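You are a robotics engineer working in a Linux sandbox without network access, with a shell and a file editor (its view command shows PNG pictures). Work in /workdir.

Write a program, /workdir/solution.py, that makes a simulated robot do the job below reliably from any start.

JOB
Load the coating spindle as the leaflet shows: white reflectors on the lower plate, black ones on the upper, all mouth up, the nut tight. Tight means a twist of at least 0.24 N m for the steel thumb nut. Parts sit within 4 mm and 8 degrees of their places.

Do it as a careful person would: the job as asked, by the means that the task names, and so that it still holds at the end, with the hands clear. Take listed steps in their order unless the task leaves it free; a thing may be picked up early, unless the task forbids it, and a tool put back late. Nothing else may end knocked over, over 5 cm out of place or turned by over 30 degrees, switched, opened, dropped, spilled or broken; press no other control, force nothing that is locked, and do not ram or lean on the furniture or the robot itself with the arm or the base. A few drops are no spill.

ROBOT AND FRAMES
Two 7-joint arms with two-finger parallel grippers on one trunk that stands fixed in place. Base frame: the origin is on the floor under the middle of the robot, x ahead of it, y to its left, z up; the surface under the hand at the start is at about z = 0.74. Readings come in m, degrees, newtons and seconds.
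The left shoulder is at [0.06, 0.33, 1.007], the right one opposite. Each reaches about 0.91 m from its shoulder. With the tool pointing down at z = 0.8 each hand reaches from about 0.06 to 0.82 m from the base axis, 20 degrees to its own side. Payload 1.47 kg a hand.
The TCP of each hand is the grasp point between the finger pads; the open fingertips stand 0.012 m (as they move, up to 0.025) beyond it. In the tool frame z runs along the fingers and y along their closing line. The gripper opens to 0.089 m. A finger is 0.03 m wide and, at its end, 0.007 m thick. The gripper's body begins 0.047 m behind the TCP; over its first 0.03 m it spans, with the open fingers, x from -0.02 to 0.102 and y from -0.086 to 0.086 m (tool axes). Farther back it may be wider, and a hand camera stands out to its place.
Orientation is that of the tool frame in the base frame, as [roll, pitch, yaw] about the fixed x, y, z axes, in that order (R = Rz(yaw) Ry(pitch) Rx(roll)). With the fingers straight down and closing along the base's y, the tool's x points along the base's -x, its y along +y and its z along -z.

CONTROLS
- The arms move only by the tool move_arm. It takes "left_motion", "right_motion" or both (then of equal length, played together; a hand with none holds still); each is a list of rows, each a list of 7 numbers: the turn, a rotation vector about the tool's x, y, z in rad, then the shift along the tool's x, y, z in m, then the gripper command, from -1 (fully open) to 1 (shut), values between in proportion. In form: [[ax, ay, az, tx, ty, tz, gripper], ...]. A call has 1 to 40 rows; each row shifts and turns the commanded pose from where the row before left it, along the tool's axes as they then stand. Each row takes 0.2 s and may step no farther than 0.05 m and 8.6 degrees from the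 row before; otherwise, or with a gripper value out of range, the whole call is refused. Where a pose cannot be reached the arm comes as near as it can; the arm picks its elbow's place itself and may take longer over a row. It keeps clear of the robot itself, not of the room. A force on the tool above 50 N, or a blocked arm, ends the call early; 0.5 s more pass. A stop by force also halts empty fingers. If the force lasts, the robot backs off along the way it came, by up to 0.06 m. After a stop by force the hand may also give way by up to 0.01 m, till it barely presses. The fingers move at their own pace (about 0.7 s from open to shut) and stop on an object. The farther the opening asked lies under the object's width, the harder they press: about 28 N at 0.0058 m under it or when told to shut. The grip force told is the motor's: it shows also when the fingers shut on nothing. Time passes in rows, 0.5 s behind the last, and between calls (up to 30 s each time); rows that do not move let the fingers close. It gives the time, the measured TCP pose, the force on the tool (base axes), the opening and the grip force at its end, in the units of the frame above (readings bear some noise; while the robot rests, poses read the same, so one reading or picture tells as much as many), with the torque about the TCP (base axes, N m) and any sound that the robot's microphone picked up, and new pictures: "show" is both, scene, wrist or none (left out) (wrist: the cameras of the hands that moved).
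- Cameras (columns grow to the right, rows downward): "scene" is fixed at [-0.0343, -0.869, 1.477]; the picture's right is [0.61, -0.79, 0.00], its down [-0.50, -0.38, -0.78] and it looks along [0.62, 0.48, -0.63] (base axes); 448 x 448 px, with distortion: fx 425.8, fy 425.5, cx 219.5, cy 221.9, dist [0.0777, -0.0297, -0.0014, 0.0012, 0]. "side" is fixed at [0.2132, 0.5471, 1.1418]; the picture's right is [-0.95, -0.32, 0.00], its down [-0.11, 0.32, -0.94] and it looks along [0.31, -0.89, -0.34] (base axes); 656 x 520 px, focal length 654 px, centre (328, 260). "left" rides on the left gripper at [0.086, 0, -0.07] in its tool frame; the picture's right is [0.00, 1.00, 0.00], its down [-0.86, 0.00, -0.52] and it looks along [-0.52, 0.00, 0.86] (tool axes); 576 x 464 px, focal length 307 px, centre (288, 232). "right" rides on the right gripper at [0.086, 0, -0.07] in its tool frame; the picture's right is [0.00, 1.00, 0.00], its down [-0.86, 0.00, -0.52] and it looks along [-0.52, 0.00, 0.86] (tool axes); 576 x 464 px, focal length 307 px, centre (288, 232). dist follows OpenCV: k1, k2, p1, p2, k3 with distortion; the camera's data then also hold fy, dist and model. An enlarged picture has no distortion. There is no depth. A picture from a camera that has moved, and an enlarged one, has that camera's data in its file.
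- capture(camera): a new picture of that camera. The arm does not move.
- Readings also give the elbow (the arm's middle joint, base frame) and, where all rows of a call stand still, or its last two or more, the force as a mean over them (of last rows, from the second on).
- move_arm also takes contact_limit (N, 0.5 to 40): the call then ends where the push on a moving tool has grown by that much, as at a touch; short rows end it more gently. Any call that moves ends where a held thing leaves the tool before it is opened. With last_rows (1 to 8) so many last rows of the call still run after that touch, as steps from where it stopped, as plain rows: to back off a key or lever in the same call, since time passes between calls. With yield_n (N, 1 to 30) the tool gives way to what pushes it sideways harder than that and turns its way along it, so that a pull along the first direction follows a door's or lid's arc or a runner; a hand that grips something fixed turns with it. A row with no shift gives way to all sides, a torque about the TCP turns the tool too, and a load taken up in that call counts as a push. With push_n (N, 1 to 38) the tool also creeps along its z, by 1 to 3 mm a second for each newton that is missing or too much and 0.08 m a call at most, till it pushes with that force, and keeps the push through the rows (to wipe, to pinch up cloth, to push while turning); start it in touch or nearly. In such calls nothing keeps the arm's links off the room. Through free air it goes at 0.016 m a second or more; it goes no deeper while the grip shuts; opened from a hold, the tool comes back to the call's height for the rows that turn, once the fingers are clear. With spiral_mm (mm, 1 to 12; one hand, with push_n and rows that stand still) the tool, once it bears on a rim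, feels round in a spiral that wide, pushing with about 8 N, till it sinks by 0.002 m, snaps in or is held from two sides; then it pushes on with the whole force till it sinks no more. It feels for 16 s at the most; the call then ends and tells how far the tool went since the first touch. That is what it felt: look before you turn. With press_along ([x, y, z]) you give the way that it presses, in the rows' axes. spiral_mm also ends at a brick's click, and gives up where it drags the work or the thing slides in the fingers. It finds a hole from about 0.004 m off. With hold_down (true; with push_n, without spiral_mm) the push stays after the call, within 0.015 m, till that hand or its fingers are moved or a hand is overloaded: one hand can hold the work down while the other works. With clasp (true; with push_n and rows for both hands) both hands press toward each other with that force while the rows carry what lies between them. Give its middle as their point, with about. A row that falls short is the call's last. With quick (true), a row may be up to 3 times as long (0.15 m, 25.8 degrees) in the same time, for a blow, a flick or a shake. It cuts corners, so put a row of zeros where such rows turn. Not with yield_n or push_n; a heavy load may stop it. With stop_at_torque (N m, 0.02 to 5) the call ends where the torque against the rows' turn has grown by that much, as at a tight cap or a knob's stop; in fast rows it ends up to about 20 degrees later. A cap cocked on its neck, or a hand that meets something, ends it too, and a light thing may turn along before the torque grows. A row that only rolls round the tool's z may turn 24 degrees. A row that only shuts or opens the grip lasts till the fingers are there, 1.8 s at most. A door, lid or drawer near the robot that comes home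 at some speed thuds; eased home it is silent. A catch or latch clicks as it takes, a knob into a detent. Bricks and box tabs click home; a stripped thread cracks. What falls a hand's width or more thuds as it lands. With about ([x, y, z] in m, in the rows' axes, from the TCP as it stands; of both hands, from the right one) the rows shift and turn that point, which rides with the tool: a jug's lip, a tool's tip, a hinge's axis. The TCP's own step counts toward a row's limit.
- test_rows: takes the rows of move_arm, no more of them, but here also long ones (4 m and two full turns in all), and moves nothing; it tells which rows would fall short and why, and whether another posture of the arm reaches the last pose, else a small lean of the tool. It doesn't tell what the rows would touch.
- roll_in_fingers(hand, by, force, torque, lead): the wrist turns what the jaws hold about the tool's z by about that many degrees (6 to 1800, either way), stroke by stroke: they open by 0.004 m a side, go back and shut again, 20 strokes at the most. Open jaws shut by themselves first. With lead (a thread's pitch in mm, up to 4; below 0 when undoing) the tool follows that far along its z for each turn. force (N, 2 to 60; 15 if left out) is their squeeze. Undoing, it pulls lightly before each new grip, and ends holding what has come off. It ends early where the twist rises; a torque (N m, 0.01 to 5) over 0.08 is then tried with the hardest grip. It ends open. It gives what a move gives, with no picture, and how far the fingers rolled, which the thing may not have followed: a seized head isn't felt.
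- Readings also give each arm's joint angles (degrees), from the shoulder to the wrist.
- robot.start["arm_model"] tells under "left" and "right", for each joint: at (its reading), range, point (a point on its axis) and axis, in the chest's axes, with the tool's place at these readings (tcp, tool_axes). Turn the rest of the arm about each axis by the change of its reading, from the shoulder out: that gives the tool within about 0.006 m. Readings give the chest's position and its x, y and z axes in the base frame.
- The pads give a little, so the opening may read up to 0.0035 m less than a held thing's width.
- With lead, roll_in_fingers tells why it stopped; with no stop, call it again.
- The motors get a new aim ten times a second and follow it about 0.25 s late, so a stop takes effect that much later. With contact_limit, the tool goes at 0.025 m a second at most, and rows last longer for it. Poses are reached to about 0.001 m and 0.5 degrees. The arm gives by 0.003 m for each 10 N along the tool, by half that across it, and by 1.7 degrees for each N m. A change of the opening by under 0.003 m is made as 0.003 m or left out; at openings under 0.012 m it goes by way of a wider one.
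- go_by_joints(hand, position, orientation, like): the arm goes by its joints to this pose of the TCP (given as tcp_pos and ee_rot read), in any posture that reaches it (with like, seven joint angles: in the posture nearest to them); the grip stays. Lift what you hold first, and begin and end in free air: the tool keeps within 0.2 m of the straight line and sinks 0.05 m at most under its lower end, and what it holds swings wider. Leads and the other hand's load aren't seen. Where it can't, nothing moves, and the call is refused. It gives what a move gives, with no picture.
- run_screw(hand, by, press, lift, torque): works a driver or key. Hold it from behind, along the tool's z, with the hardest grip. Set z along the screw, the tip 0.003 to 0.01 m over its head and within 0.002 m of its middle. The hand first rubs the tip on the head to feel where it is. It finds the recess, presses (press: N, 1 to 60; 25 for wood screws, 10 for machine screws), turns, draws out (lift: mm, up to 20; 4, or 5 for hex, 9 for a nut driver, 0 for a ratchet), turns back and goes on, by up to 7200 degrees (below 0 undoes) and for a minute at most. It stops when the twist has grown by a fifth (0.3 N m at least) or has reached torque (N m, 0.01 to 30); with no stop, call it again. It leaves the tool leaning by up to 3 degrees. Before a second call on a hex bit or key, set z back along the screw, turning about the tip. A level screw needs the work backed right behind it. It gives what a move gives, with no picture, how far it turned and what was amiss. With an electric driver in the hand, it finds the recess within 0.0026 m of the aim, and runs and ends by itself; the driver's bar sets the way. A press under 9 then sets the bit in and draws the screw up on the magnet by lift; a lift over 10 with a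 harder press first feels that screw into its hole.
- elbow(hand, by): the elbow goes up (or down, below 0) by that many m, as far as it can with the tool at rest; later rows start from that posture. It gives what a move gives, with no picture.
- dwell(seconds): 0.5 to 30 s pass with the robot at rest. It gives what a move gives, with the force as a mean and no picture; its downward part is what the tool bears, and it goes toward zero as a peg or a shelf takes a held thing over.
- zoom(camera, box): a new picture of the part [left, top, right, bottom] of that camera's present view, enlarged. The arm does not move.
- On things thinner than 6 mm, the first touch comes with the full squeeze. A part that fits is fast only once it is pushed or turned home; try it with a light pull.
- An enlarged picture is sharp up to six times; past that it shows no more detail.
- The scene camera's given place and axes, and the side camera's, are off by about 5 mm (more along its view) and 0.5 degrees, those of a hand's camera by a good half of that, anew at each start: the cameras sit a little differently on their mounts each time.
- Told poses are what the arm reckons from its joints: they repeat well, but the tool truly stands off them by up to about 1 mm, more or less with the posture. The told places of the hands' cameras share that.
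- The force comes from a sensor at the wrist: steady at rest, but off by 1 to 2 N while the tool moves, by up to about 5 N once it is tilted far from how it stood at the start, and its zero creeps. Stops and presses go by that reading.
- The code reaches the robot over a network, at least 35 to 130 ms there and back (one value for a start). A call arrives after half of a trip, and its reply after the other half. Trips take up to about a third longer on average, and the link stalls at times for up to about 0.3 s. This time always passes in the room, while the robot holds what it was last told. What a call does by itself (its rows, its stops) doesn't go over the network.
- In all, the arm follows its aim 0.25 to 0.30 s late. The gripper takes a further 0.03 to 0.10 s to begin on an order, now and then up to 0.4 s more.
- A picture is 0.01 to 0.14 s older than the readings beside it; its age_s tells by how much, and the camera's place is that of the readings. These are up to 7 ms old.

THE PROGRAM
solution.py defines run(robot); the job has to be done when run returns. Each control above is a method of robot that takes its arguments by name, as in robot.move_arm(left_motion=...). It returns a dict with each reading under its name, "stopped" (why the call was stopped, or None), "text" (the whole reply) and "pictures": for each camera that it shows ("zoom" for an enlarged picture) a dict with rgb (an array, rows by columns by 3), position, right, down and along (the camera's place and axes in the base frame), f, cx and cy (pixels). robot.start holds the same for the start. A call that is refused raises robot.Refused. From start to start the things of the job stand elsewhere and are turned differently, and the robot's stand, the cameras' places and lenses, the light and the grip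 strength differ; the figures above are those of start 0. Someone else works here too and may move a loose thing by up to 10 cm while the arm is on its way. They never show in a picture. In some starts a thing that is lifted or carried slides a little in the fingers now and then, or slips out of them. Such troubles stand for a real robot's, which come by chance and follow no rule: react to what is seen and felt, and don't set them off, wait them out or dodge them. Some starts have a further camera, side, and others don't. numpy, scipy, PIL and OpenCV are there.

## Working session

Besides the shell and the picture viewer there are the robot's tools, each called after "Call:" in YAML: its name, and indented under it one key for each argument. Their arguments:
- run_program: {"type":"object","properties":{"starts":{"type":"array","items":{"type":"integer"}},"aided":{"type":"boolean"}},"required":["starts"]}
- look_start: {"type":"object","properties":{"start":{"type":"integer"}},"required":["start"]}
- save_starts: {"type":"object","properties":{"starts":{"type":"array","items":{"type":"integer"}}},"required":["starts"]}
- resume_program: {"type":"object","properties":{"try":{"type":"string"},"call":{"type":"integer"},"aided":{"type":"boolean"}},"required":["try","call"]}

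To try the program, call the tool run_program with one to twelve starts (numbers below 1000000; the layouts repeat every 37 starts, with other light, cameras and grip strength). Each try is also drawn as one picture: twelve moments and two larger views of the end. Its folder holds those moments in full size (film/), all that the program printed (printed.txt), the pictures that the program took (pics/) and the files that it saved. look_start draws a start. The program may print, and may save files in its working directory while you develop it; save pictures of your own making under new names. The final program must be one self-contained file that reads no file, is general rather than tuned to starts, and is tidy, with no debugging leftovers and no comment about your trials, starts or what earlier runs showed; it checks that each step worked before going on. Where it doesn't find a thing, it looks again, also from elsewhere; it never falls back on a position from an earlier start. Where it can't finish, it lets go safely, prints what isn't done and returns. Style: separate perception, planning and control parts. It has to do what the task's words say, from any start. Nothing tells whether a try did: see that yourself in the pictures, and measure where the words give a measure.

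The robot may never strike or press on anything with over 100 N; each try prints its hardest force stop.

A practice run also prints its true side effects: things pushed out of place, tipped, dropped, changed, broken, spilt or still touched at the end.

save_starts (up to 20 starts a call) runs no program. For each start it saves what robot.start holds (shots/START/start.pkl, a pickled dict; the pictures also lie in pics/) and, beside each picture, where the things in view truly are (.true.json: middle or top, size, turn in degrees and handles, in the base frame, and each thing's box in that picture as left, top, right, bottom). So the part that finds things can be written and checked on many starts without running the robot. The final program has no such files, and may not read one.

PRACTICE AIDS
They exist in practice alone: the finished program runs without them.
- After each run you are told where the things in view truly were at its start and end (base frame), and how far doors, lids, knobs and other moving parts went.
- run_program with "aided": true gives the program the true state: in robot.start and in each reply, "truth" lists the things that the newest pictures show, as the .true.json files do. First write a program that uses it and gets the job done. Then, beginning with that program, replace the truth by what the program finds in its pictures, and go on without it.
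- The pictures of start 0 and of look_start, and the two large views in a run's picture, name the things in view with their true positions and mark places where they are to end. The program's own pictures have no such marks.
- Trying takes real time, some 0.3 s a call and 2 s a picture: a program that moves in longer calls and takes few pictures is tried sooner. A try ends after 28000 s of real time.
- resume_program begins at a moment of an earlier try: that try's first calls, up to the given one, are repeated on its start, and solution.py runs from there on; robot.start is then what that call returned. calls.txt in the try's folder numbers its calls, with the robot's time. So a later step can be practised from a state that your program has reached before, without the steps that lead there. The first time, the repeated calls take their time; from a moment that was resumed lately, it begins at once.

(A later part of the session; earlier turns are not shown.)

Call:
run_program:
  starts: [0,1,3,4,12,22]

```text
start 0: the program ran to its end; ended at 28 s after 20 calls; force stops 0; side effects: none; picture: runs/010_start0/film.png
truly, at the start (base frame, m): tier plate middle [0.728, -0.228, 0.753], turned -96.0 degrees; brass spacer middle [0.53, -0.454, 0.751], turned -132.0 degrees; white raw reflector middle [0.406, -0.455, 0.756], turned -72.0 degrees; white raw reflector middle [0.685, -0.071, 0.756], turned -52.0 degrees; white raw reflector middle [0.802, -0.47, 0.756], turned -178.0 degrees; white raw reflector middle [0.493, -0.115, 0.756], turned 1.0 degrees; tier plate middle [0.742, -0.607, 0.753], turned -82.0 degrees; brass spacer middle [0.516, -0.388, 0.751], turned 15.0 degrees; black raw reflector middle [0.643, -0.751, 0.756],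 turned -48.0 degrees; black raw reflector middle [0.46, -0.634, 0.756], turned 171.0 degrees; black raw reflector middle [0.532, -0.291, 0.756], turned -148.0 degrees; black raw reflector middle [0.59, -0.551, 0.756], turned 105.0 degrees; shield disc middle [0.61, 0.069, 0.747], turned -148.0 degrees; lot ring middle [0.384, -0.145, 0.745], turned 75.0 degrees; steel thumb nut middle [0.577, -0.116, 0.747], turned 24.0 degrees; coating spindle middle [0.66, -0.39, 0.815], turned -90.0 degrees
truly, at the end (base frame, m): tier plate middle [0.728, -0.228, 0.753], turned -96.0 degrees; brass spacer middle [0.53, -0.454, 0.751], turned -132.0 degrees; white raw reflector middle [0.406, -0.455, 0.756], turned -72.0 degrees; white raw reflector middle [0.685, -0.071, 0.756], turned -52.0 degrees; white raw reflector middle [0.802, -0.47, 0.756], turned -178.0 degrees; white raw reflector middle [0.493, -0.115, 0.756], turned 1.0 degrees; tier plate middle [0.742, -0.607, 0.753], turned -82.0 degrees; brass spacer middle [0.516, -0.388, 0.751], turned 15.0 degrees; black raw reflector middle [0.643, -0.751, 0.756], turned -48.0 degrees; black raw reflector middle [0.46, -0.634, 0.756], turned 171.0 degrees; black raw reflector middle [0.532, -0.291, 0.756], turned -148.0 degrees; black raw reflector middle [0.59, -0.551, 0.756], turned 105.0 degrees; shield disc middle [0.61, 0.069, 0.747], turned -148.0 degrees; lot ring middle [0.384, -0.145, 0.745], turned 75.0 degrees; steel thumb nut middle [0.577, -0.116, 0.747], turned 24.0 degrees; coating spindle middle [0.66, -0.39, 0.815], turned -90.0 degrees
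   joints [-55.6, 17.9, 43.3, 97.9, -38.4, 86.2, 126.5] [-18.  14.   0.  99. -28.  81. 120.] [-17.4, 13.9, -1.1, 98.7, -27.9, 80.7, 119.5] 2.5 [-0.4  0.1  0.1] []
 10.3 [ 0.495  -0.5897  0.9865] [179.9, -30.1, -130.1] F [-0.2 -0.1 -0.1] M [ 0.03 -0.06  0.02] w 0.0887 0.1 [-17.4, 13.9, -1.1, 98.7, -27.9, 80.7, 119.5] None
   joints [-37.2, 22.0, 15.5, 97.5, -11.0, 31.3, 8.3] [-24.  21.   0.  98.  -1.  31.   2.] [-22.9, 21.2, -0.7, 97.9, -0.9, 30.9, 2.0] 1.1 [-0.2  0.4 -0.2] []
 14.9 [ 0.684  -0.6029  0.9862] [179.9, -30.0, -24.7] F [ 0.3 -0.5  0.2] M [ 0.08  0.04 -0.01] w 0.0887 0.0 [-22.9, 21.2, -0.7, 97.9, -0.9, 30.9, 2.0] None
   joints [-8.3, 14.0, 8.8, 108.2, -4.7, 28.1, 3.7] [ -0.  14.   0. 109.   0.  28.  -0.] [-0.4, 13.7, 0.4, 108.5, 0.0, 27.7, -0.1] 1.0 [ 0.3 -0.6  0. ] []
 18.0 [ 0.7008 -0.3306  0.9864] [-180.0, -30.0, 0.0] F [ 0.2 -0.2  0.2] M [ 0.03  0.03 -0.02] w 0.0887 0.0 [-0.4, 13.7, 0.4, 108.5, 0.0, 27.7, -0.1] None
   joints [14.8, 18.2, 10.5, 102.5, -5.9, 29.8, 3.4] [ 24.  18.   0. 103.   1.  29.  -1.] [24.6, 17.9, -0.3, 102.6, 0.8, 29.7, -1.3] 1.0 [0.2 0.1 0.3] []
 21.1 [ 0.6644 -0.0566  0.9867] [-180.0, -29.9, 25.0] F [ 0.1 -0.3  0.3] M [0.01 0.04 0.  ] w 0.0887 0.0 [24.6, 17.9, -0.3, 102.6, 0.8, 29.7, -1.3] None
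   joints [4.1, 3.5, 14.4, 113.8, 32.0, 67.2, -105.4] [  18.    4.    0.  113.   33.   68. -106.] [4.1, 3.7, 14.4, 113.4, 31.8, 67.4, -105.3] 1.1 [-0.1 -0.2 -0.9] []
 25.0 [ 0.4834 -0.0773  0.9855] [180.0, -30.1, 110.1] F [-0.1  0.1  0.2] M [-0.01 -0.02  0.01] w 0.0887 0.1 [4.1, 3.7, 14.4, 113.4, 31.8, 67.4, -105.3] None
   joints [-13.9, -4.9, -5.5, 122.1, 30.9, 71.1, -111.5] [ -20.   -5.    0.  122.   31.   71. -112.] [-13.9, -4.9, -5.5, 122.2, 30.8, 70.9, -111.6] 0.9 [-0.8  0.1  0.3] []
 28.0 [ 0.4923 -0.3688  0.9867] [-179.8, -29.9, 79.7] F [-0.1  0.   0.3] M [0.   0.01 0.  ] w 0.0887 0.0 [-13.9, -4.9, -5.5, 122.2, 30.8, 70.9, -111.6] None

start 1: the program ran to its end; ended at 27 s after 20 calls; force stops 0; side effects: none; picture: runs/010_start1/film.png
truly, at the start (base frame, m): tier plate middle [0.735, -0.172, 0.753], turned -97.0 degrees; brass spacer middle [0.561, -0.156, 0.751], turned 90.0 degrees; white raw reflector middle [0.446, -0.293, 0.756], turned 8.0 degrees; white raw reflector middle [0.522, -0.045, 0.756], turned -171.0 degrees; white raw reflector middle [0.526, -0.303, 0.756], turned -158.0 degrees; white raw reflector middle [0.885, -0.059, 0.756], turned 152.0 degrees; tier plate middle [0.707, -0.523, 0.753], turned -98.0 degrees; brass spacer middle [0.585, -0.594, 0.751], turned -34.0 degrees; black raw reflector middle [0.469, -0.413, 0.756], turned 99.0 degrees; black raw reflector middle [0.429, -0.528, 0.756], turned -175.0 degrees; black raw reflector middle [0.783, -0.335, 0.756], turned -163.0 degrees; black raw reflector middle [0.646, -0.715, 0.756], turned 35.0 degrees; shield disc middle [0.519, 0.07, 0.747], turned 135.0 degrees; lot ring middle [0.581, -0.228, 0.745], turned 36.0 degrees; steel thumb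 nut middle [0.754, -0.041, 0.747], turned 170.0 degrees; coating spindle middle [0.66, -0.34, 0.815], turned -90.0 degrees
truly, at the end (base frame, m): tier plate middle [0.735, -0.172, 0.753], turned -97.0 degrees; brass spacer middle [0.561, -0.156, 0.751], turned 90.0 degrees; white raw reflector middle [0.446, -0.293, 0.756], turned 8.0 degrees; white raw reflector middle [0.522, -0.045, 0.756], turned -171.0 degrees; white raw reflector middle [0.526, -0.303, 0.756], turned -158.0 degrees; white raw reflector middle [0.885, -0.059, 0.756], turned 152.0 degrees; tier plate middle [0.707, -0.523, 0.753], turned -98.0 degrees; brass spacer middle [0.585, -0.594, 0.751], turned -34.0 degrees; black raw reflector middle [0.469, -0.413, 0.756], turned 99.0 degrees; black raw reflector middle [0.429, -0.528, 0.756], turned -175.0 degrees; black raw reflector middle [0.783, -0.335, 0.756], turned -163.0 degrees; black raw reflector middle [0.646, -0.715, 0.756], turned 35.0 degrees; shield disc middle [0.519, 0.07, 0.747], turned 135.0 degrees; lot ring middle [0.581, -0.228, 0.745], turned 36.0 degrees; steel thumb nut middle [0.754, -0.041, 0.747], turned 170.0 degrees; coating spindle middle [0.66, -0.34, 0.815], turned -90.0 degrees
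   joints [-65.5, 22.6, 56.7, 97.2, -43.7, 89.6, 129.9] [-18.  14.   0.  99. -28.  81. 120.] [-17.4, 13.8, -1.3, 98.8, -27.7, 80.3, 119.2] 1.9 [ 0.1 -0.4  0.3] []
 8.4 [ 0.4955 -0.5902  0.9867] [-180.0, -29.8, -130.0] F [ 0.4  0.3 -0.2] M [-0.04  0.06 -0.01] w 0.0889 0.1 [-17.4, 13.8, -1.3, 98.8, -27.7, 80.3, 119.2] None
   joints [-36.9, 22.0, 15.2, 97.9, -11.9, 31.1, 9.0] [-24.  21.   0.  98.  -1.  31.   3.] [-22.9, 21.3, -0.8, 97.7, -1.0, 31.0, 2.2] 1.4 [-0.1  0.   0.2] []
 13.5 [ 0.6841 -0.6033  0.9866] [180.0, -30.0, -25.0] F [ 0.4 -0.2 -0.2] M [ 0.02  0.04 -0.01] w 0.0889 0.0 [-22.9, 21.3, -0.8, 97.7, -1.0, 31.0, 2.2] None
   joints [-8.3, 13.9, 8.8, 108.4, -4.9, 27.9, 3.5] [ -0.  14.   0. 109.  -0.  28.   0.] [-2.9, 13.7, 3.1, 108.6, -1.9, 27.8, 1.4] 1.0 [-0.2  0.1  0.3] []
 16.6 [ 0.7003 -0.3299  0.9867] [179.8, -30.0, 0.1] F [ 0.  -0.2  0. ] M [ 0.02 -0.01  0.01] w 0.0889 0.1 [-2.9, 13.7, 3.1, 108.6, -1.9, 27.8, 1.4] None
   joints [12.4, 18.4, 13.0, 102.4, -7.2, 29.8, 4.2] [ 24.  18.   0. 103.   1.  29.  -1.] [22.0, 17.9, 2.5, 102.9, -0.7, 29.3, 0.0] 1.0 [ 0.1  0.1 -0.4] []
 19.8 [ 0.6643 -0.0566  0.986 ] [-179.9, -30.0, 24.7] F [-0.4 -0.1  0. ] M [ 0.02 -0.05 -0.01] w 0.0889 0.0 [22.0, 17.9, 2.5, 102.9, -0.7, 29.3, 0.0] None
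   joints [0.8, 3.7, 17.9, 113.4, 31.4, 67.3, -104.8] [  18.    4.    0.  113.   33.   68. -106.] [15.8, 3.7, 2.6, 113.2, 32.3, 67.8, -105.4] 1.0 [ 0.1  0.2 -0.4] []
 23.8 [ 0.4836 -0.0769  0.986 ] [-179.9, -29.9, 110.0] F [-1.1 -0.1 -0.6] M [ 0.06 -0.14 -0.09] w 0.0889 0.1 [15.8, 3.7, 2.6, 113.2, 32.3, 67.8, -105.4] None
   joints [-3.1, -4.7, -16.3, 122.0, 30.5, 70.8, -111.7] [ -20.   -5.    0.  122.   31.   71. -112.] [-18.2, -4.7, -1.2, 122.1, 31.2, 70.9, -112.0] 1.2 [0.3 0.7 0. ] []
 27.3 [ 0.4934 -0.3682  0.9864] [-180.0, -29.8, 80.0] F [-1.  -0.1 -0.3] M [ 0.03 -0.14 -0.07] w 0.0889 0.0 [-18.2, -4.7, -1.2, 122.1, 31.2, 70.9, -112.0] None

start 3: the program ran to its end; ended at 29 s after 20 calls; force stops 0; side effects: none; picture: runs/010_start3/film.png
truly, at the start (base frame, m): tier plate middle [0.682, -0.134, 0.753], turned 167.0 degrees; brass spacer middle [0.435, -0.5, 0.751], turned -137.0 degrees; white raw reflector middle [0.498, -0.148, 0.756], turned 131.0 degrees; white raw reflector middle [0.523, -0.337, 0.756], turned -85.0 degrees; white raw reflector middle [0.377, -0.141, 0.756], turned -50.0 degrees; white raw reflector middle [0.393, -0.327, 0.756], turned 36.0 degrees; tier plate middle [0.731, -0.539, 0.753], turned -95.0 degrees; brass spacer middle [0.764, -0.331, 0.751], turned 87.0 degrees; black raw reflector middle [0.43, -0.594, 0.756], turned -102.0 degrees; black raw reflector middle [0.534, -0.505, 0.756], turned -173.0 degrees; black raw reflector middle [0.46, -0.42, 0.756], turned -69.0 degrees; black raw reflector middle [0.55, -0.627, 0.756], turned 158.0 degrees; shield disc middle [0.552, 0.113, 0.747], turned 83.0 degrees; lot ring middle [0.643, 0.0, 0.745], turned 135.0 degrees; steel thumb nut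 middle [0.723, 0.104, 0.747], turned -162.0 degrees
truly, at the end (base frame, m): tier plate middle [0.682, -0.134, 0.753], turned 167.0 degrees; brass spacer middle [0.435, -0.5, 0.751], turned -137.0 degrees; white raw reflector middle [0.498, -0.148, 0.756], turned 131.0 degrees; white raw reflector middle [0.523, -0.337, 0.756], turned -85.0 degrees; white raw reflector middle [0.377, -0.141, 0.756], turned -50.0 degrees; white raw reflector middle [0.393, -0.327, 0.756], turned 36.0 degrees; tier plate middle [0.731, -0.539, 0.753], turned -95.0 degrees; brass spacer middle [0.764, -0.331, 0.751], turned 87.0 degrees; black raw reflector middle [0.43, -0.594, 0.756], turned -102.0 degrees; black raw reflector middle [0.534, -0.505, 0.756], turned -173.0 degrees; black raw reflector middle [0.46, -0.42, 0.756], turned -69.0 degrees; black raw reflector middle [0.55, -0.627, 0.756], turned 158.0 degrees; shield disc middle [0.552, 0.113, 0.747], turned 83.0 degrees; lot ring middle [0.643, 0.0, 0.745], turned 135.0 degrees; steel thumb nut middle [0.723, 0.104, 0.747], turned -162.0 degrees; coating spindle middle [0.66, -0.34, 0.815], turned -90.0 degrees
   joints [-55.3, 17.9, 42.8, 97.8, -38.3, 86.1, 126.4] [-18.  14.   0.  99. -28.  81. 120.] [-17.9, 13.8, -0.6, 98.9, -28.2, 80.5, 119.4] 2.5 [-0.2 -0.2  0.1] []
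 9.5 [ 0.4952 -0.59    0.9865] [-179.9, -30.2, -129.9] F [-0.6  0.2 -0.9] M [-0.07 -0.04  0.04] w 0.0887 0.0 [-17.9, 13.8, -0.6, 98.9, -28.2, 80.5, 119.4] None
   joints [-37.3, 22.2, 15.7, 97.3, -11.8, 31.7, 9.2] [-24.  21.   0.  98.  -1.  31.   3.] [-23.0, 21.3, -0.7, 97.8, -0.9, 31.0, 2.3] 1.1 [-0.  -0.5  0. ] []
 14.2 [ 0.6842 -0.6038  0.9864] [-179.9, -30.0, -25.2] F [ 0.4 -1.1 -0.4] M [0.12 0.03 0.05] w 0.0887 0.1 [-23.0, 21.3, -0.7, 97.8, -0.9, 31.0, 2.3] None
   joints [-8.9, 13.7, 9.3, 108.6, -4.2, 27.8, 2.5] [ -0.  14.   0. 109.  -0.  28.   0.] [-3.5, 13.6, 3.6, 108.7, -1.5, 27.8, 0.7] 1.8 [-0.6 -0.3  0. ] []
 18.9 [ 0.6999 -0.3303  0.9864] [179.9, -30.0, 0.3] F [ 0.5 -0.9 -0.5] M [0.12 0.02 0.08] w 0.0887 0.1 [-3.5, 13.6, 3.6, 108.7, -1.5, 27.8, 0.7] None
   joints [15.3, 18.3, 9.9, 102.4, -5.1, 29.5, 2.9] [ 24.  18.   0. 103.   1.  29.  -1.] [24.5, 17.8, -0.2, 102.7, 0.6, 29.5, -1.1] 1.0 [-0. -0.  0.] []
 22.1 [ 0.6642 -0.0567  0.9864] [179.9, -29.9, 25.0] F [ 0.  -0.3  0.2] M [0.04 0.   0.03] w 0.0887 0.1 [24.5, 17.8, -0.2, 102.7, 0.6, 29.5, -1.1] None
   joints [3.8, 3.5, 14.8, 113.5, 31.6, 67.2, -105.4] [  18.    4.    0.  113.   33.   68. -106.] [18.6, 3.6, -0.3, 113.2, 32.5, 67.7, -105.7] 1.0 [ 0.9 -0.  -0.1] []
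 26.0 [ 0.4844 -0.0771  0.9863] [179.8, -29.8, 110.2] F [-0.5  0.4  0.3] M [-0.08 -0.07 -0.02] w 0.0887 0.0 [18.6, 3.6, -0.3, 113.2, 32.5, 67.7, -105.7] None
   joints [-0.6, -5.0, -18.7, 122.4, 30.2, 70.7, -111.1] [ -20.   -5.    0.  122.   31.   71. -112.] [-19.4, -4.6, -0.2, 121.9, 31.4, 71.2, -112.1] 1.2 [-0.  -0.   0.2] []
 29.3 [ 0.4931 -0.3689  0.9866] [-179.8, -30.0, 79.9] F [-0.2  0.1  0.2] M [-0.04 -0.02 -0.01] w 0.0887 0.1 [-19.4, -4.6, -0.2, 121.9, 31.4, 71.2, -112.1] None

start 4: the program ran to its end; ended at 31 s after 20 calls; force stops 0; side effects: none; picture: runs/010_start4/film.png
truly, at the start (base frame, m): tier plate middle [0.688, -0.211, 0.753], turned -92.0 degrees; brass spacer middle [0.492, -0.427, 0.751], turned -139.0 degrees; white raw reflector middle [0.731, -0.394, 0.756], turned 14.0 degrees; white raw reflector middle [0.561, -0.153, 0.756], turned -71.0 degrees; white raw reflector middle [0.434, -0.27, 0.756], turned 57.0 degrees; white raw reflector middle [0.557, -0.267, 0.756], turned -111.0 degrees; tier plate middle [0.695, -0.57, 0.753], turned -83.0 degrees; brass spacer middle [0.492, -0.614, 0.751], turned 102.0 degrees; black raw reflector middle [0.541, -0.691, 0.756], turned -35.0 degrees; black raw reflector middle [0.543, -0.534, 0.756], turned -64.0 degrees; black raw reflector middle [0.416, -0.448, 0.756], turned -175.0 degrees; black raw reflector middle [0.375, -0.535, 0.756], turned -106.0 degrees; shield disc middle [0.688, -0.054, 0.747], turned 171.0 degrees; lot ring middle [0.467, -0.007, 0.745], turned 109.0 degrees; steel thumb nut middle [0.398, -0.053, 0.747], turned -33.0 degrees
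truly, at the end (base frame, m): tier plate middle [0.688, -0.211, 0.753], turned -92.0 degrees; brass spacer middle [0.492, -0.427, 0.751], turned -139.0 degrees; white raw reflector middle [0.731, -0.394, 0.756], turned 14.0 degrees; white raw reflector middle [0.561, -0.153, 0.756], turned -71.0 degrees; white raw reflector middle [0.434, -0.27, 0.756], turned 57.0 degrees; white raw reflector middle [0.557, -0.267, 0.756], turned -111.0 degrees; tier plate middle [0.695, -0.57, 0.753], turned -83.0 degrees; brass spacer middle [0.492, -0.614, 0.751], turned 102.0 degrees; black raw reflector middle [0.541, -0.691, 0.756], turned -35.0 degrees; black raw reflector middle [0.543, -0.534, 0.756], turned -64.0 degrees; black raw reflector middle [0.416, -0.448, 0.756], turned -175.0 degrees; black raw reflector middle [0.375, -0.535, 0.756], turned -106.0 degrees; shield disc middle [0.688, -0.054, 0.747], turned 171.0 degrees; lot ring middle [0.467, -0.007, 0.745], turned 109.0 degrees; steel thumb nut middle [0.398, -0.053, 0.747], turned -33.0 degrees; coating spindle middle [0.61, -0.39, 0.815], turned -90.0 degrees
   joints [-40.6, 15.2, 25.4, 98.3, -34.0, 83.5, 123.5] [-18.  14.   0.  99. -28.  81. 120.] [-17.6, 14.0, -0.9, 98.6, -28.1, 80.7, 119.5] 2.2 [ 0.1 -0.5  0.2] []
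 10.4 [ 0.4955 -0.5903  0.9866] [-180.0, -30.3, -130.0] F [ 0.  -0.1  0.5] M [ 0.03 -0.04  0.  ] w 0.0888 0.0 [-17.6, 14.0, -0.9, 98.6, -28.1, 80.7, 119.5] None
   joints [-37.1, 21.9, 15.4, 97.8, -11.5, 31.2, 8.8] [-24.  21.   0.  98.  -1.  31.   3.] [-22.9, 21.2, -0.7, 97.9, -0.7, 30.7, 1.9] 1.2 [ 0.1 -0.1  0.4] []
 15.4 [ 0.6843 -0.6034  0.9868] [-179.9, -30.2, -24.9] F [-0.8  0.9  0.8] M [-0.11 -0.07 -0.03] w 0.0888 0.0 [-22.9, 21.2, -0.7, 97.9, -0.7, 30.7, 1.9] None
   joints [-8.2, 14.1, 8.7, 108.1, -4.9, 28.2, 3.7] [  0.  14.   0. 109.  -0.  28.   0.] [-0.7, 13.7, 0.7, 108.5, -0.8, 28.0, 0.9] 1.0 [-0.2 -0.4 -0.3] []
 18.6 [ 0.7003 -0.3304  0.9861] [179.9, -29.8, -0.3] F [-0.5  0.5  0. ] M [-0.08 -0.08 -0.03] w 0.0888 0.0 [-0.7, 13.7, 0.7, 108.5, -0.8, 28.0, 0.9] None
   joints [13.7, 17.6, 11.5, 103.5, -5.3, 28.9, 2.5] [ 24.  18.   0. 103.   1.  29.  -1.] [24.6, 17.7, -0.4, 103.0, 0.7, 29.2, -1.4] 1.9 [-0.5 -0.3 -0.2] []
 23.5 [ 0.6637 -0.057   0.9862] [179.8, -30.1, 25.2] F [-0.3  0.5 -0.3] M [-0.05 -0.08 -0.03] w 0.0888 0.0 [24.6, 17.7, -0.4, 103.0, 0.7, 29.2, -1.4] None
   joints [4.1, 3.6, 14.5, 113.3, 32.0, 67.4, -105.1] [  18.    4.    0.  113.   33.   68. -106.] [18.1, 3.5, 0.0, 113.4, 32.9, 67.8, -105.7] 1.2 [-0.2 -0.1  0.4] []
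 27.6 [ 0.4833 -0.0772  0.9868] [-180.0, -30.2, 109.8] F [ 0.7 -0.3 -1.1] M [0.15 0.11 0.05] w 0.0888 0.1 [18.1, 3.5, 0.0, 113.4, 32.9, 67.8, -105.7] None
   joints [-0.7, -4.8, -18.2, 121.9, 29.9, 70.4, -111.3] [ -20.   -5.    0.  122.   31.   71. -112.] [-17.7, -4.9, -1.8, 122.3, 31.1, 70.7, -112.0] 1.2 [-0.4 -0.  -0.1] []
 31.0 [ 0.4927 -0.3689  0.9863] [179.8, -29.8, 80.0] F [-0.1 -0.2 -1.3] M [ 0.13 -0.03  0.  ] w 0.0888 0.1 [-17.7, -4.9, -1.8, 122.3, 31.1, 70.7, -112.0] None

start 12: the program ran to its end; ended at 27 s after 20 calls; force stops 0; side effects: none; picture: runs/010_start12/film.png
truly, at the start (base frame, m): tier plate middle [0.797, -0.035, 0.753], turned 73.0 degrees; brass spacer middle [0.677, -0.134, 0.751], turned 177.0 degrees; white raw reflector middle [0.473, -0.269, 0.756], turned -81.0 degrees; white raw reflector middle [0.547, -0.131, 0.756], turned 82.0 degrees; white raw reflector middle [0.442, -0.131, 0.756], turned 47.0 degrees; white raw reflector middle [0.562, -0.209, 0.756], turned 175.0 degrees; tier plate middle [0.671, -0.581, 0.753], turned 173.0 degrees; brass spacer middle [0.531, -0.543, 0.751], turned 53.0 degrees; black raw reflector middle [0.409, -0.351, 0.756], turned -47.0 degrees; black raw reflector middle [0.437, -0.485, 0.756], turned -19.0 degrees; black raw reflector middle [0.727, -0.395, 0.756], turned -118.0 degrees; black raw reflector middle [0.459, -0.723, 0.756], turned -56.0 degrees; shield disc middle [0.401, 0.009, 0.747], turned -8.0 degrees; lot ring middle [0.674, -0.209, 0.745], turned 18.0 degrees; steel thumb nut middle [0.567, -0.291, 0.747], turned 22.0 degrees; coating spindle middle [0.61, -0.39, 0.815], turned -90.0 degrees
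truly, at the end (base frame, m): tier plate middle [0.797, -0.035, 0.753], turned 73.0 degrees; brass spacer middle [0.677, -0.134, 0.751], turned 177.0 degrees; white raw reflector middle [0.473, -0.269, 0.756], turned -81.0 degrees; white raw reflector middle [0.547, -0.131, 0.756], turned 82.0 degrees; white raw reflector middle [0.442, -0.131, 0.756], turned 47.0 degrees; white raw reflector middle [0.562, -0.209, 0.756], turned 175.0 degrees; tier plate middle [0.671, -0.581, 0.753], turned 173.0 degrees; brass spacer middle [0.531, -0.543, 0.751], turned 53.0 degrees; black raw reflector middle [0.409, -0.351, 0.756], turned -47.0 degrees; black raw reflector middle [0.437, -0.485, 0.756], turned -19.0 degrees; black raw reflector middle [0.727, -0.395, 0.756], turned -118.0 degrees; black raw reflector middle [0.459, -0.723, 0.756], turned -56.0 degrees; shield disc middle [0.401, 0.009, 0.747], turned -8.0 degrees; lot ring middle [0.674, -0.209, 0.745], turned 18.0 degrees; steel thumb nut middle [0.567, -0.291, 0.747], turned 22.0 degrees; coating spindle middle [0.61, -0.39, 0.815], turned -90.0 degrees
   joints [-51.3, 17.2, 38.1, 97.8, -37.1, 85.5, 125.5] [-18.  14.   0.  99. -28.  81. 120.] [-17.5, 13.8, -1.1, 98.9, -27.8, 80.5, 119.3] 2.3 [-0.7 -0.3 -0.1] []
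 9.2 [ 0.4947 -0.5901  0.9863] [179.9, -29.9, -130.0] F [0.1 0.2 0.1] M [-0.01  0.01  0.  ] w 0.0887 0.1 [-17.5, 13.8, -1.1, 98.9, -27.8, 80.5, 119.3] None
   joints [-37.1, 22.0, 15.4, 97.8, -11.7, 31.1, 8.9] [-24.  21.   0.  98.  -1.  31.   3.] [-23.1, 21.3, -0.5, 97.9, -1.1, 30.7, 2.3] 1.3 [-0.  -0.3 -0.1] []
 13.9 [ 0.6842 -0.6036  0.9863] [-180.0, -30.1, -25.0] F [ 0.6 -0.3  0.2] M [0.03 0.08 0.  ] w 0.0887 0.1 [-23.1, 21.3, -0.5, 97.9, -1.1, 30.7, 2.3] None
   joints [-8.7, 13.8, 9.3, 108.4, -4.6, 28.1, 3.0] [ -0.  14.   0. 109.   0.  28.  -0.] [-1.6, 13.7, 1.7, 108.6, -0.7, 27.8, 0.4] 1.0 [-0.1  0.3 -0.7] []
 16.9 [ 0.7004 -0.3297  0.9857] [180.0, -29.9, 0.2] F [ 0.4 -0.3 -0.1] M [0.04 0.03 0.02] w 0.0887 0.0 [-1.6, 13.7, 1.7, 108.6, -0.7, 27.8, 0.4] None
   joints [13.9, 18.3, 11.4, 102.4, -6.9, 29.9, 4.2] [ 24.  18.   0. 103.   1.  29.  -1.] [23.2, 17.9, 1.2, 102.8, -0.3, 29.5, -0.4] 1.1 [-0.2 -0.4 -0.9] []
 20.0 [ 0.664  -0.0571  0.9855] [179.9, -29.9, 24.9] F [ 0.5 -0.4 -0.2] M [0.05 0.05 0.04] w 0.0887 0.0 [23.2, 17.9, 1.2, 102.8, -0.3, 29.5, -0.4] None
   joints [1.9, 3.7, 16.6, 113.3, 31.8, 67.5, -105.3] [  18.    4.    0.  113.   33.   68. -106.] [17.8, 3.7, 0.2, 113.2, 32.9, 68.0, -106.0] 1.1 [ 0.1 -0.4 -0.3] []
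 23.9 [ 0.4836 -0.0775  0.9861] [180.0, -30.2, 110.1] F [-0.2  0.   0. ] M [ 0.01 -0.04 -0.01] w 0.0887 0.1 [17.8, 3.7, 0.2, 113.2, 32.9, 68.0, -106.0] None
   joints [-0.9, -5.4, -18.0, 122.3, 29.5, 70.3, -110.8] [ -20.   -5.    0.  122.   31.   71. -112.] [-14.3, -4.6, -5.1, 122.1, 31.1, 70.9, -112.1] 1.1 [ 0.1  0.3 -0.9] []
 27.1 [ 0.4932 -0.3686  0.9855] [-179.9, -30.1, 80.0] F [ 0.2 -0.3 -0.1] M [0.04 0.02 0.02] w 0.0887 0.1 [-14.3, -4.6, -5.1, 122.1, 31.1, 70.9, -112.1] None

start 22: the program ran to its end; ended at 28 s after 20 calls; force stops 0; side effects: none; picture: runs/010_start22/film.png
truly, at the start (base frame, m): tier plate middle [0.676, -0.173, 0.753], turned 169.0 degrees; brass spacer middle [0.535, -0.412, 0.751], turned 120.0 degrees; white raw reflector middle [0.539, -0.175, 0.756], turned 80.0 degrees; white raw reflector middle [0.464, -0.261, 0.756], turned -176.0 degrees; white raw reflector middle [0.858, -0.072, 0.756], turned 167.0 degrees; white raw reflector middle [0.369, -0.133, 0.756], turned -8.0 degrees; tier plate middle [0.71, -0.633, 0.753], turned 141.0 degrees; brass spacer middle [0.782, -0.478, 0.751], turned -151.0 degrees; black raw reflector middle [0.622, -0.46, 0.756], turned -18.0 degrees; black raw reflector middle [0.469, -0.38, 0.756], turned -166.0 degrees; black raw reflector middle [0.415, -0.516, 0.756], turned -95.0 degrees; black raw reflector middle [0.536, -0.548, 0.756], turned -172.0 degrees; shield disc middle [0.571, 0.005, 0.747], turned 50.0 degrees; lot ring middle [0.471, -0.185, 0.745], turned 107.0 degrees; steel thumb nut middle [0.756, -0.342, 0.747], turned -9.0 degrees; coating spindle middle [0.66, -0.34, 0.815], turned -90.0 degrees
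truly, at the end (base frame, m): tier plate middle [0.676, -0.173, 0.753], turned 169.0 degrees; brass spacer middle [0.535, -0.412, 0.751], turned 120.0 degrees; white raw reflector middle [0.539, -0.175, 0.756], turned 80.0 degrees; white raw reflector middle [0.464, -0.261, 0.756], turned -176.0 degrees; white raw reflector middle [0.858, -0.072, 0.756], turned 167.0 degrees; white raw reflector middle [0.369, -0.133, 0.756], turned -8.0 degrees; tier plate middle [0.71, -0.633, 0.753], turned 141.0 degrees; brass spacer middle [0.782, -0.478, 0.751], turned -151.0 degrees; black raw reflector middle [0.622, -0.46, 0.756], turned -18.0 degrees; black raw reflector middle [0.469, -0.38, 0.756], turned -166.0 degrees; black raw reflector middle [0.415, -0.516, 0.756], turned -95.0 degrees; black raw reflector middle [0.536, -0.548, 0.756], turned -172.0 degrees; shield disc middle [0.571, 0.005, 0.747], turned 50.0 degrees; lot ring middle [0.471, -0.185, 0.745], turned 107.0 degrees; steel thumb nut middle [0.756, -0.342, 0.747], turned -9.0 degrees; coating spindle middle [0.66, -0.34, 0.815], turned -90.0 degrees
   joints [-54.4, 18.3, 42.1, 97.4, -38.2, 86.4, 126.5] [-18.  14.   0.  99. -28.  81. 120.] [-17.7, 13.8, -0.7, 98.8, -28.2, 80.6, 119.6] 1.8 [-0.1  0.5  0.1] []
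 9.3 [ 0.4953 -0.5893  0.9865] [-179.9, -30.2, -130.0] F [-0.1 -0.1 -0.1] M [0.01 0.   0.  ] w 0.0888 0.0 [-17.7, 13.8, -0.7, 98.8, -28.2, 80.6, 119.6] None
   joints [-37.2, 22.2, 15.6, 97.3, -11.7, 31.7, 9.2] [-24.  21.   0.  98.  -1.  31.   3.] [-23.4, 21.2, -0.2, 97.8, -1.0, 31.0, 2.3] 1.2 [-0.2 -0.2  0.4] []
 14.2 [ 0.684  -0.6035  0.9868] [-179.8, -30.0, -25.2] F [0. 0. 0.] M [-0.01  0.    0.01] w 0.0888 0.0 [-23.4, 21.2, -0.2, 97.8, -1.0, 31.0, 2.3] None
   joints [-8.7, 14.0, 9.3, 108.6, -5.2, 27.9, 3.5] [  0.  14.   0. 109.   0.  28.   0.] [-3.1, 13.7, 3.3, 108.5, -1.9, 27.9, 1.3] 1.1 [-0.   0.1 -0.1] []
 17.5 [ 0.7005 -0.3299  0.9863] [179.7, -29.9, 0.2] F [ 0.1 -0.1  0.2] M [0.02 0.02 0.02] w 0.0888 0.1 [-3.1, 13.7, 3.3, 108.5, -1.9, 27.9, 1.3] None
   joints [15.2, 18.0, 9.8, 102.6, -4.8, 29.5, 2.8] [ 24.  18.   0. 103.   1.  29.  -1.] [22.8, 17.9, 1.6, 102.6, -0.2, 29.6, -0.4] 1.1 [-0.   0.6  0.1] []
 20.7 [ 0.6642 -0.0561  0.9865] [-179.9, -29.9, 24.8] F [-0.2 -0.1  0. ] M [ 0.   -0.03  0.  ] w 0.0888 0.1 [22.8, 17.9, 1.6, 102.6, -0.2, 29.6, -0.4] None
   joints [1.7, 3.7, 16.9, 113.4, 31.6, 67.4, -105.2] [  18.    4.    0.  113.   33.   68. -106.] [15.9, 3.7, 2.4, 113.2, 32.6, 67.8, -105.8] 1.1 [ 0.2  0.2 -0.2] []
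 24.8 [ 0.4837 -0.0769  0.9862] [179.9, -30.1, 110.2] F [-0.1  0.1 -0.2] M [ 0.01  0.   -0.02] w 0.0888 0.0 [15.9, 3.7, 2.4, 113.2, 32.6, 67.8, -105.8] None
   joints [-2.9, -5.4, -16.2, 122.5, 30.0, 70.1, -110.9] [ -20.   -5.    0.  122.   31.   71. -112.] [-19.0, -4.9, -0.5, 122.3, 31.3, 70.7, -111.9] 1.2 [0.3 0.2 0. ] []
 28.2 [ 0.4934 -0.3687  0.9864] [179.9, -29.8, 79.8] F [-0.1  0.1  0. ] M [-0.02 -0.01 -0.02] w 0.0888 0.0 [-19.0, -4.9, -0.5, 122.3, 31.3, 70.7, -111.9] None
```

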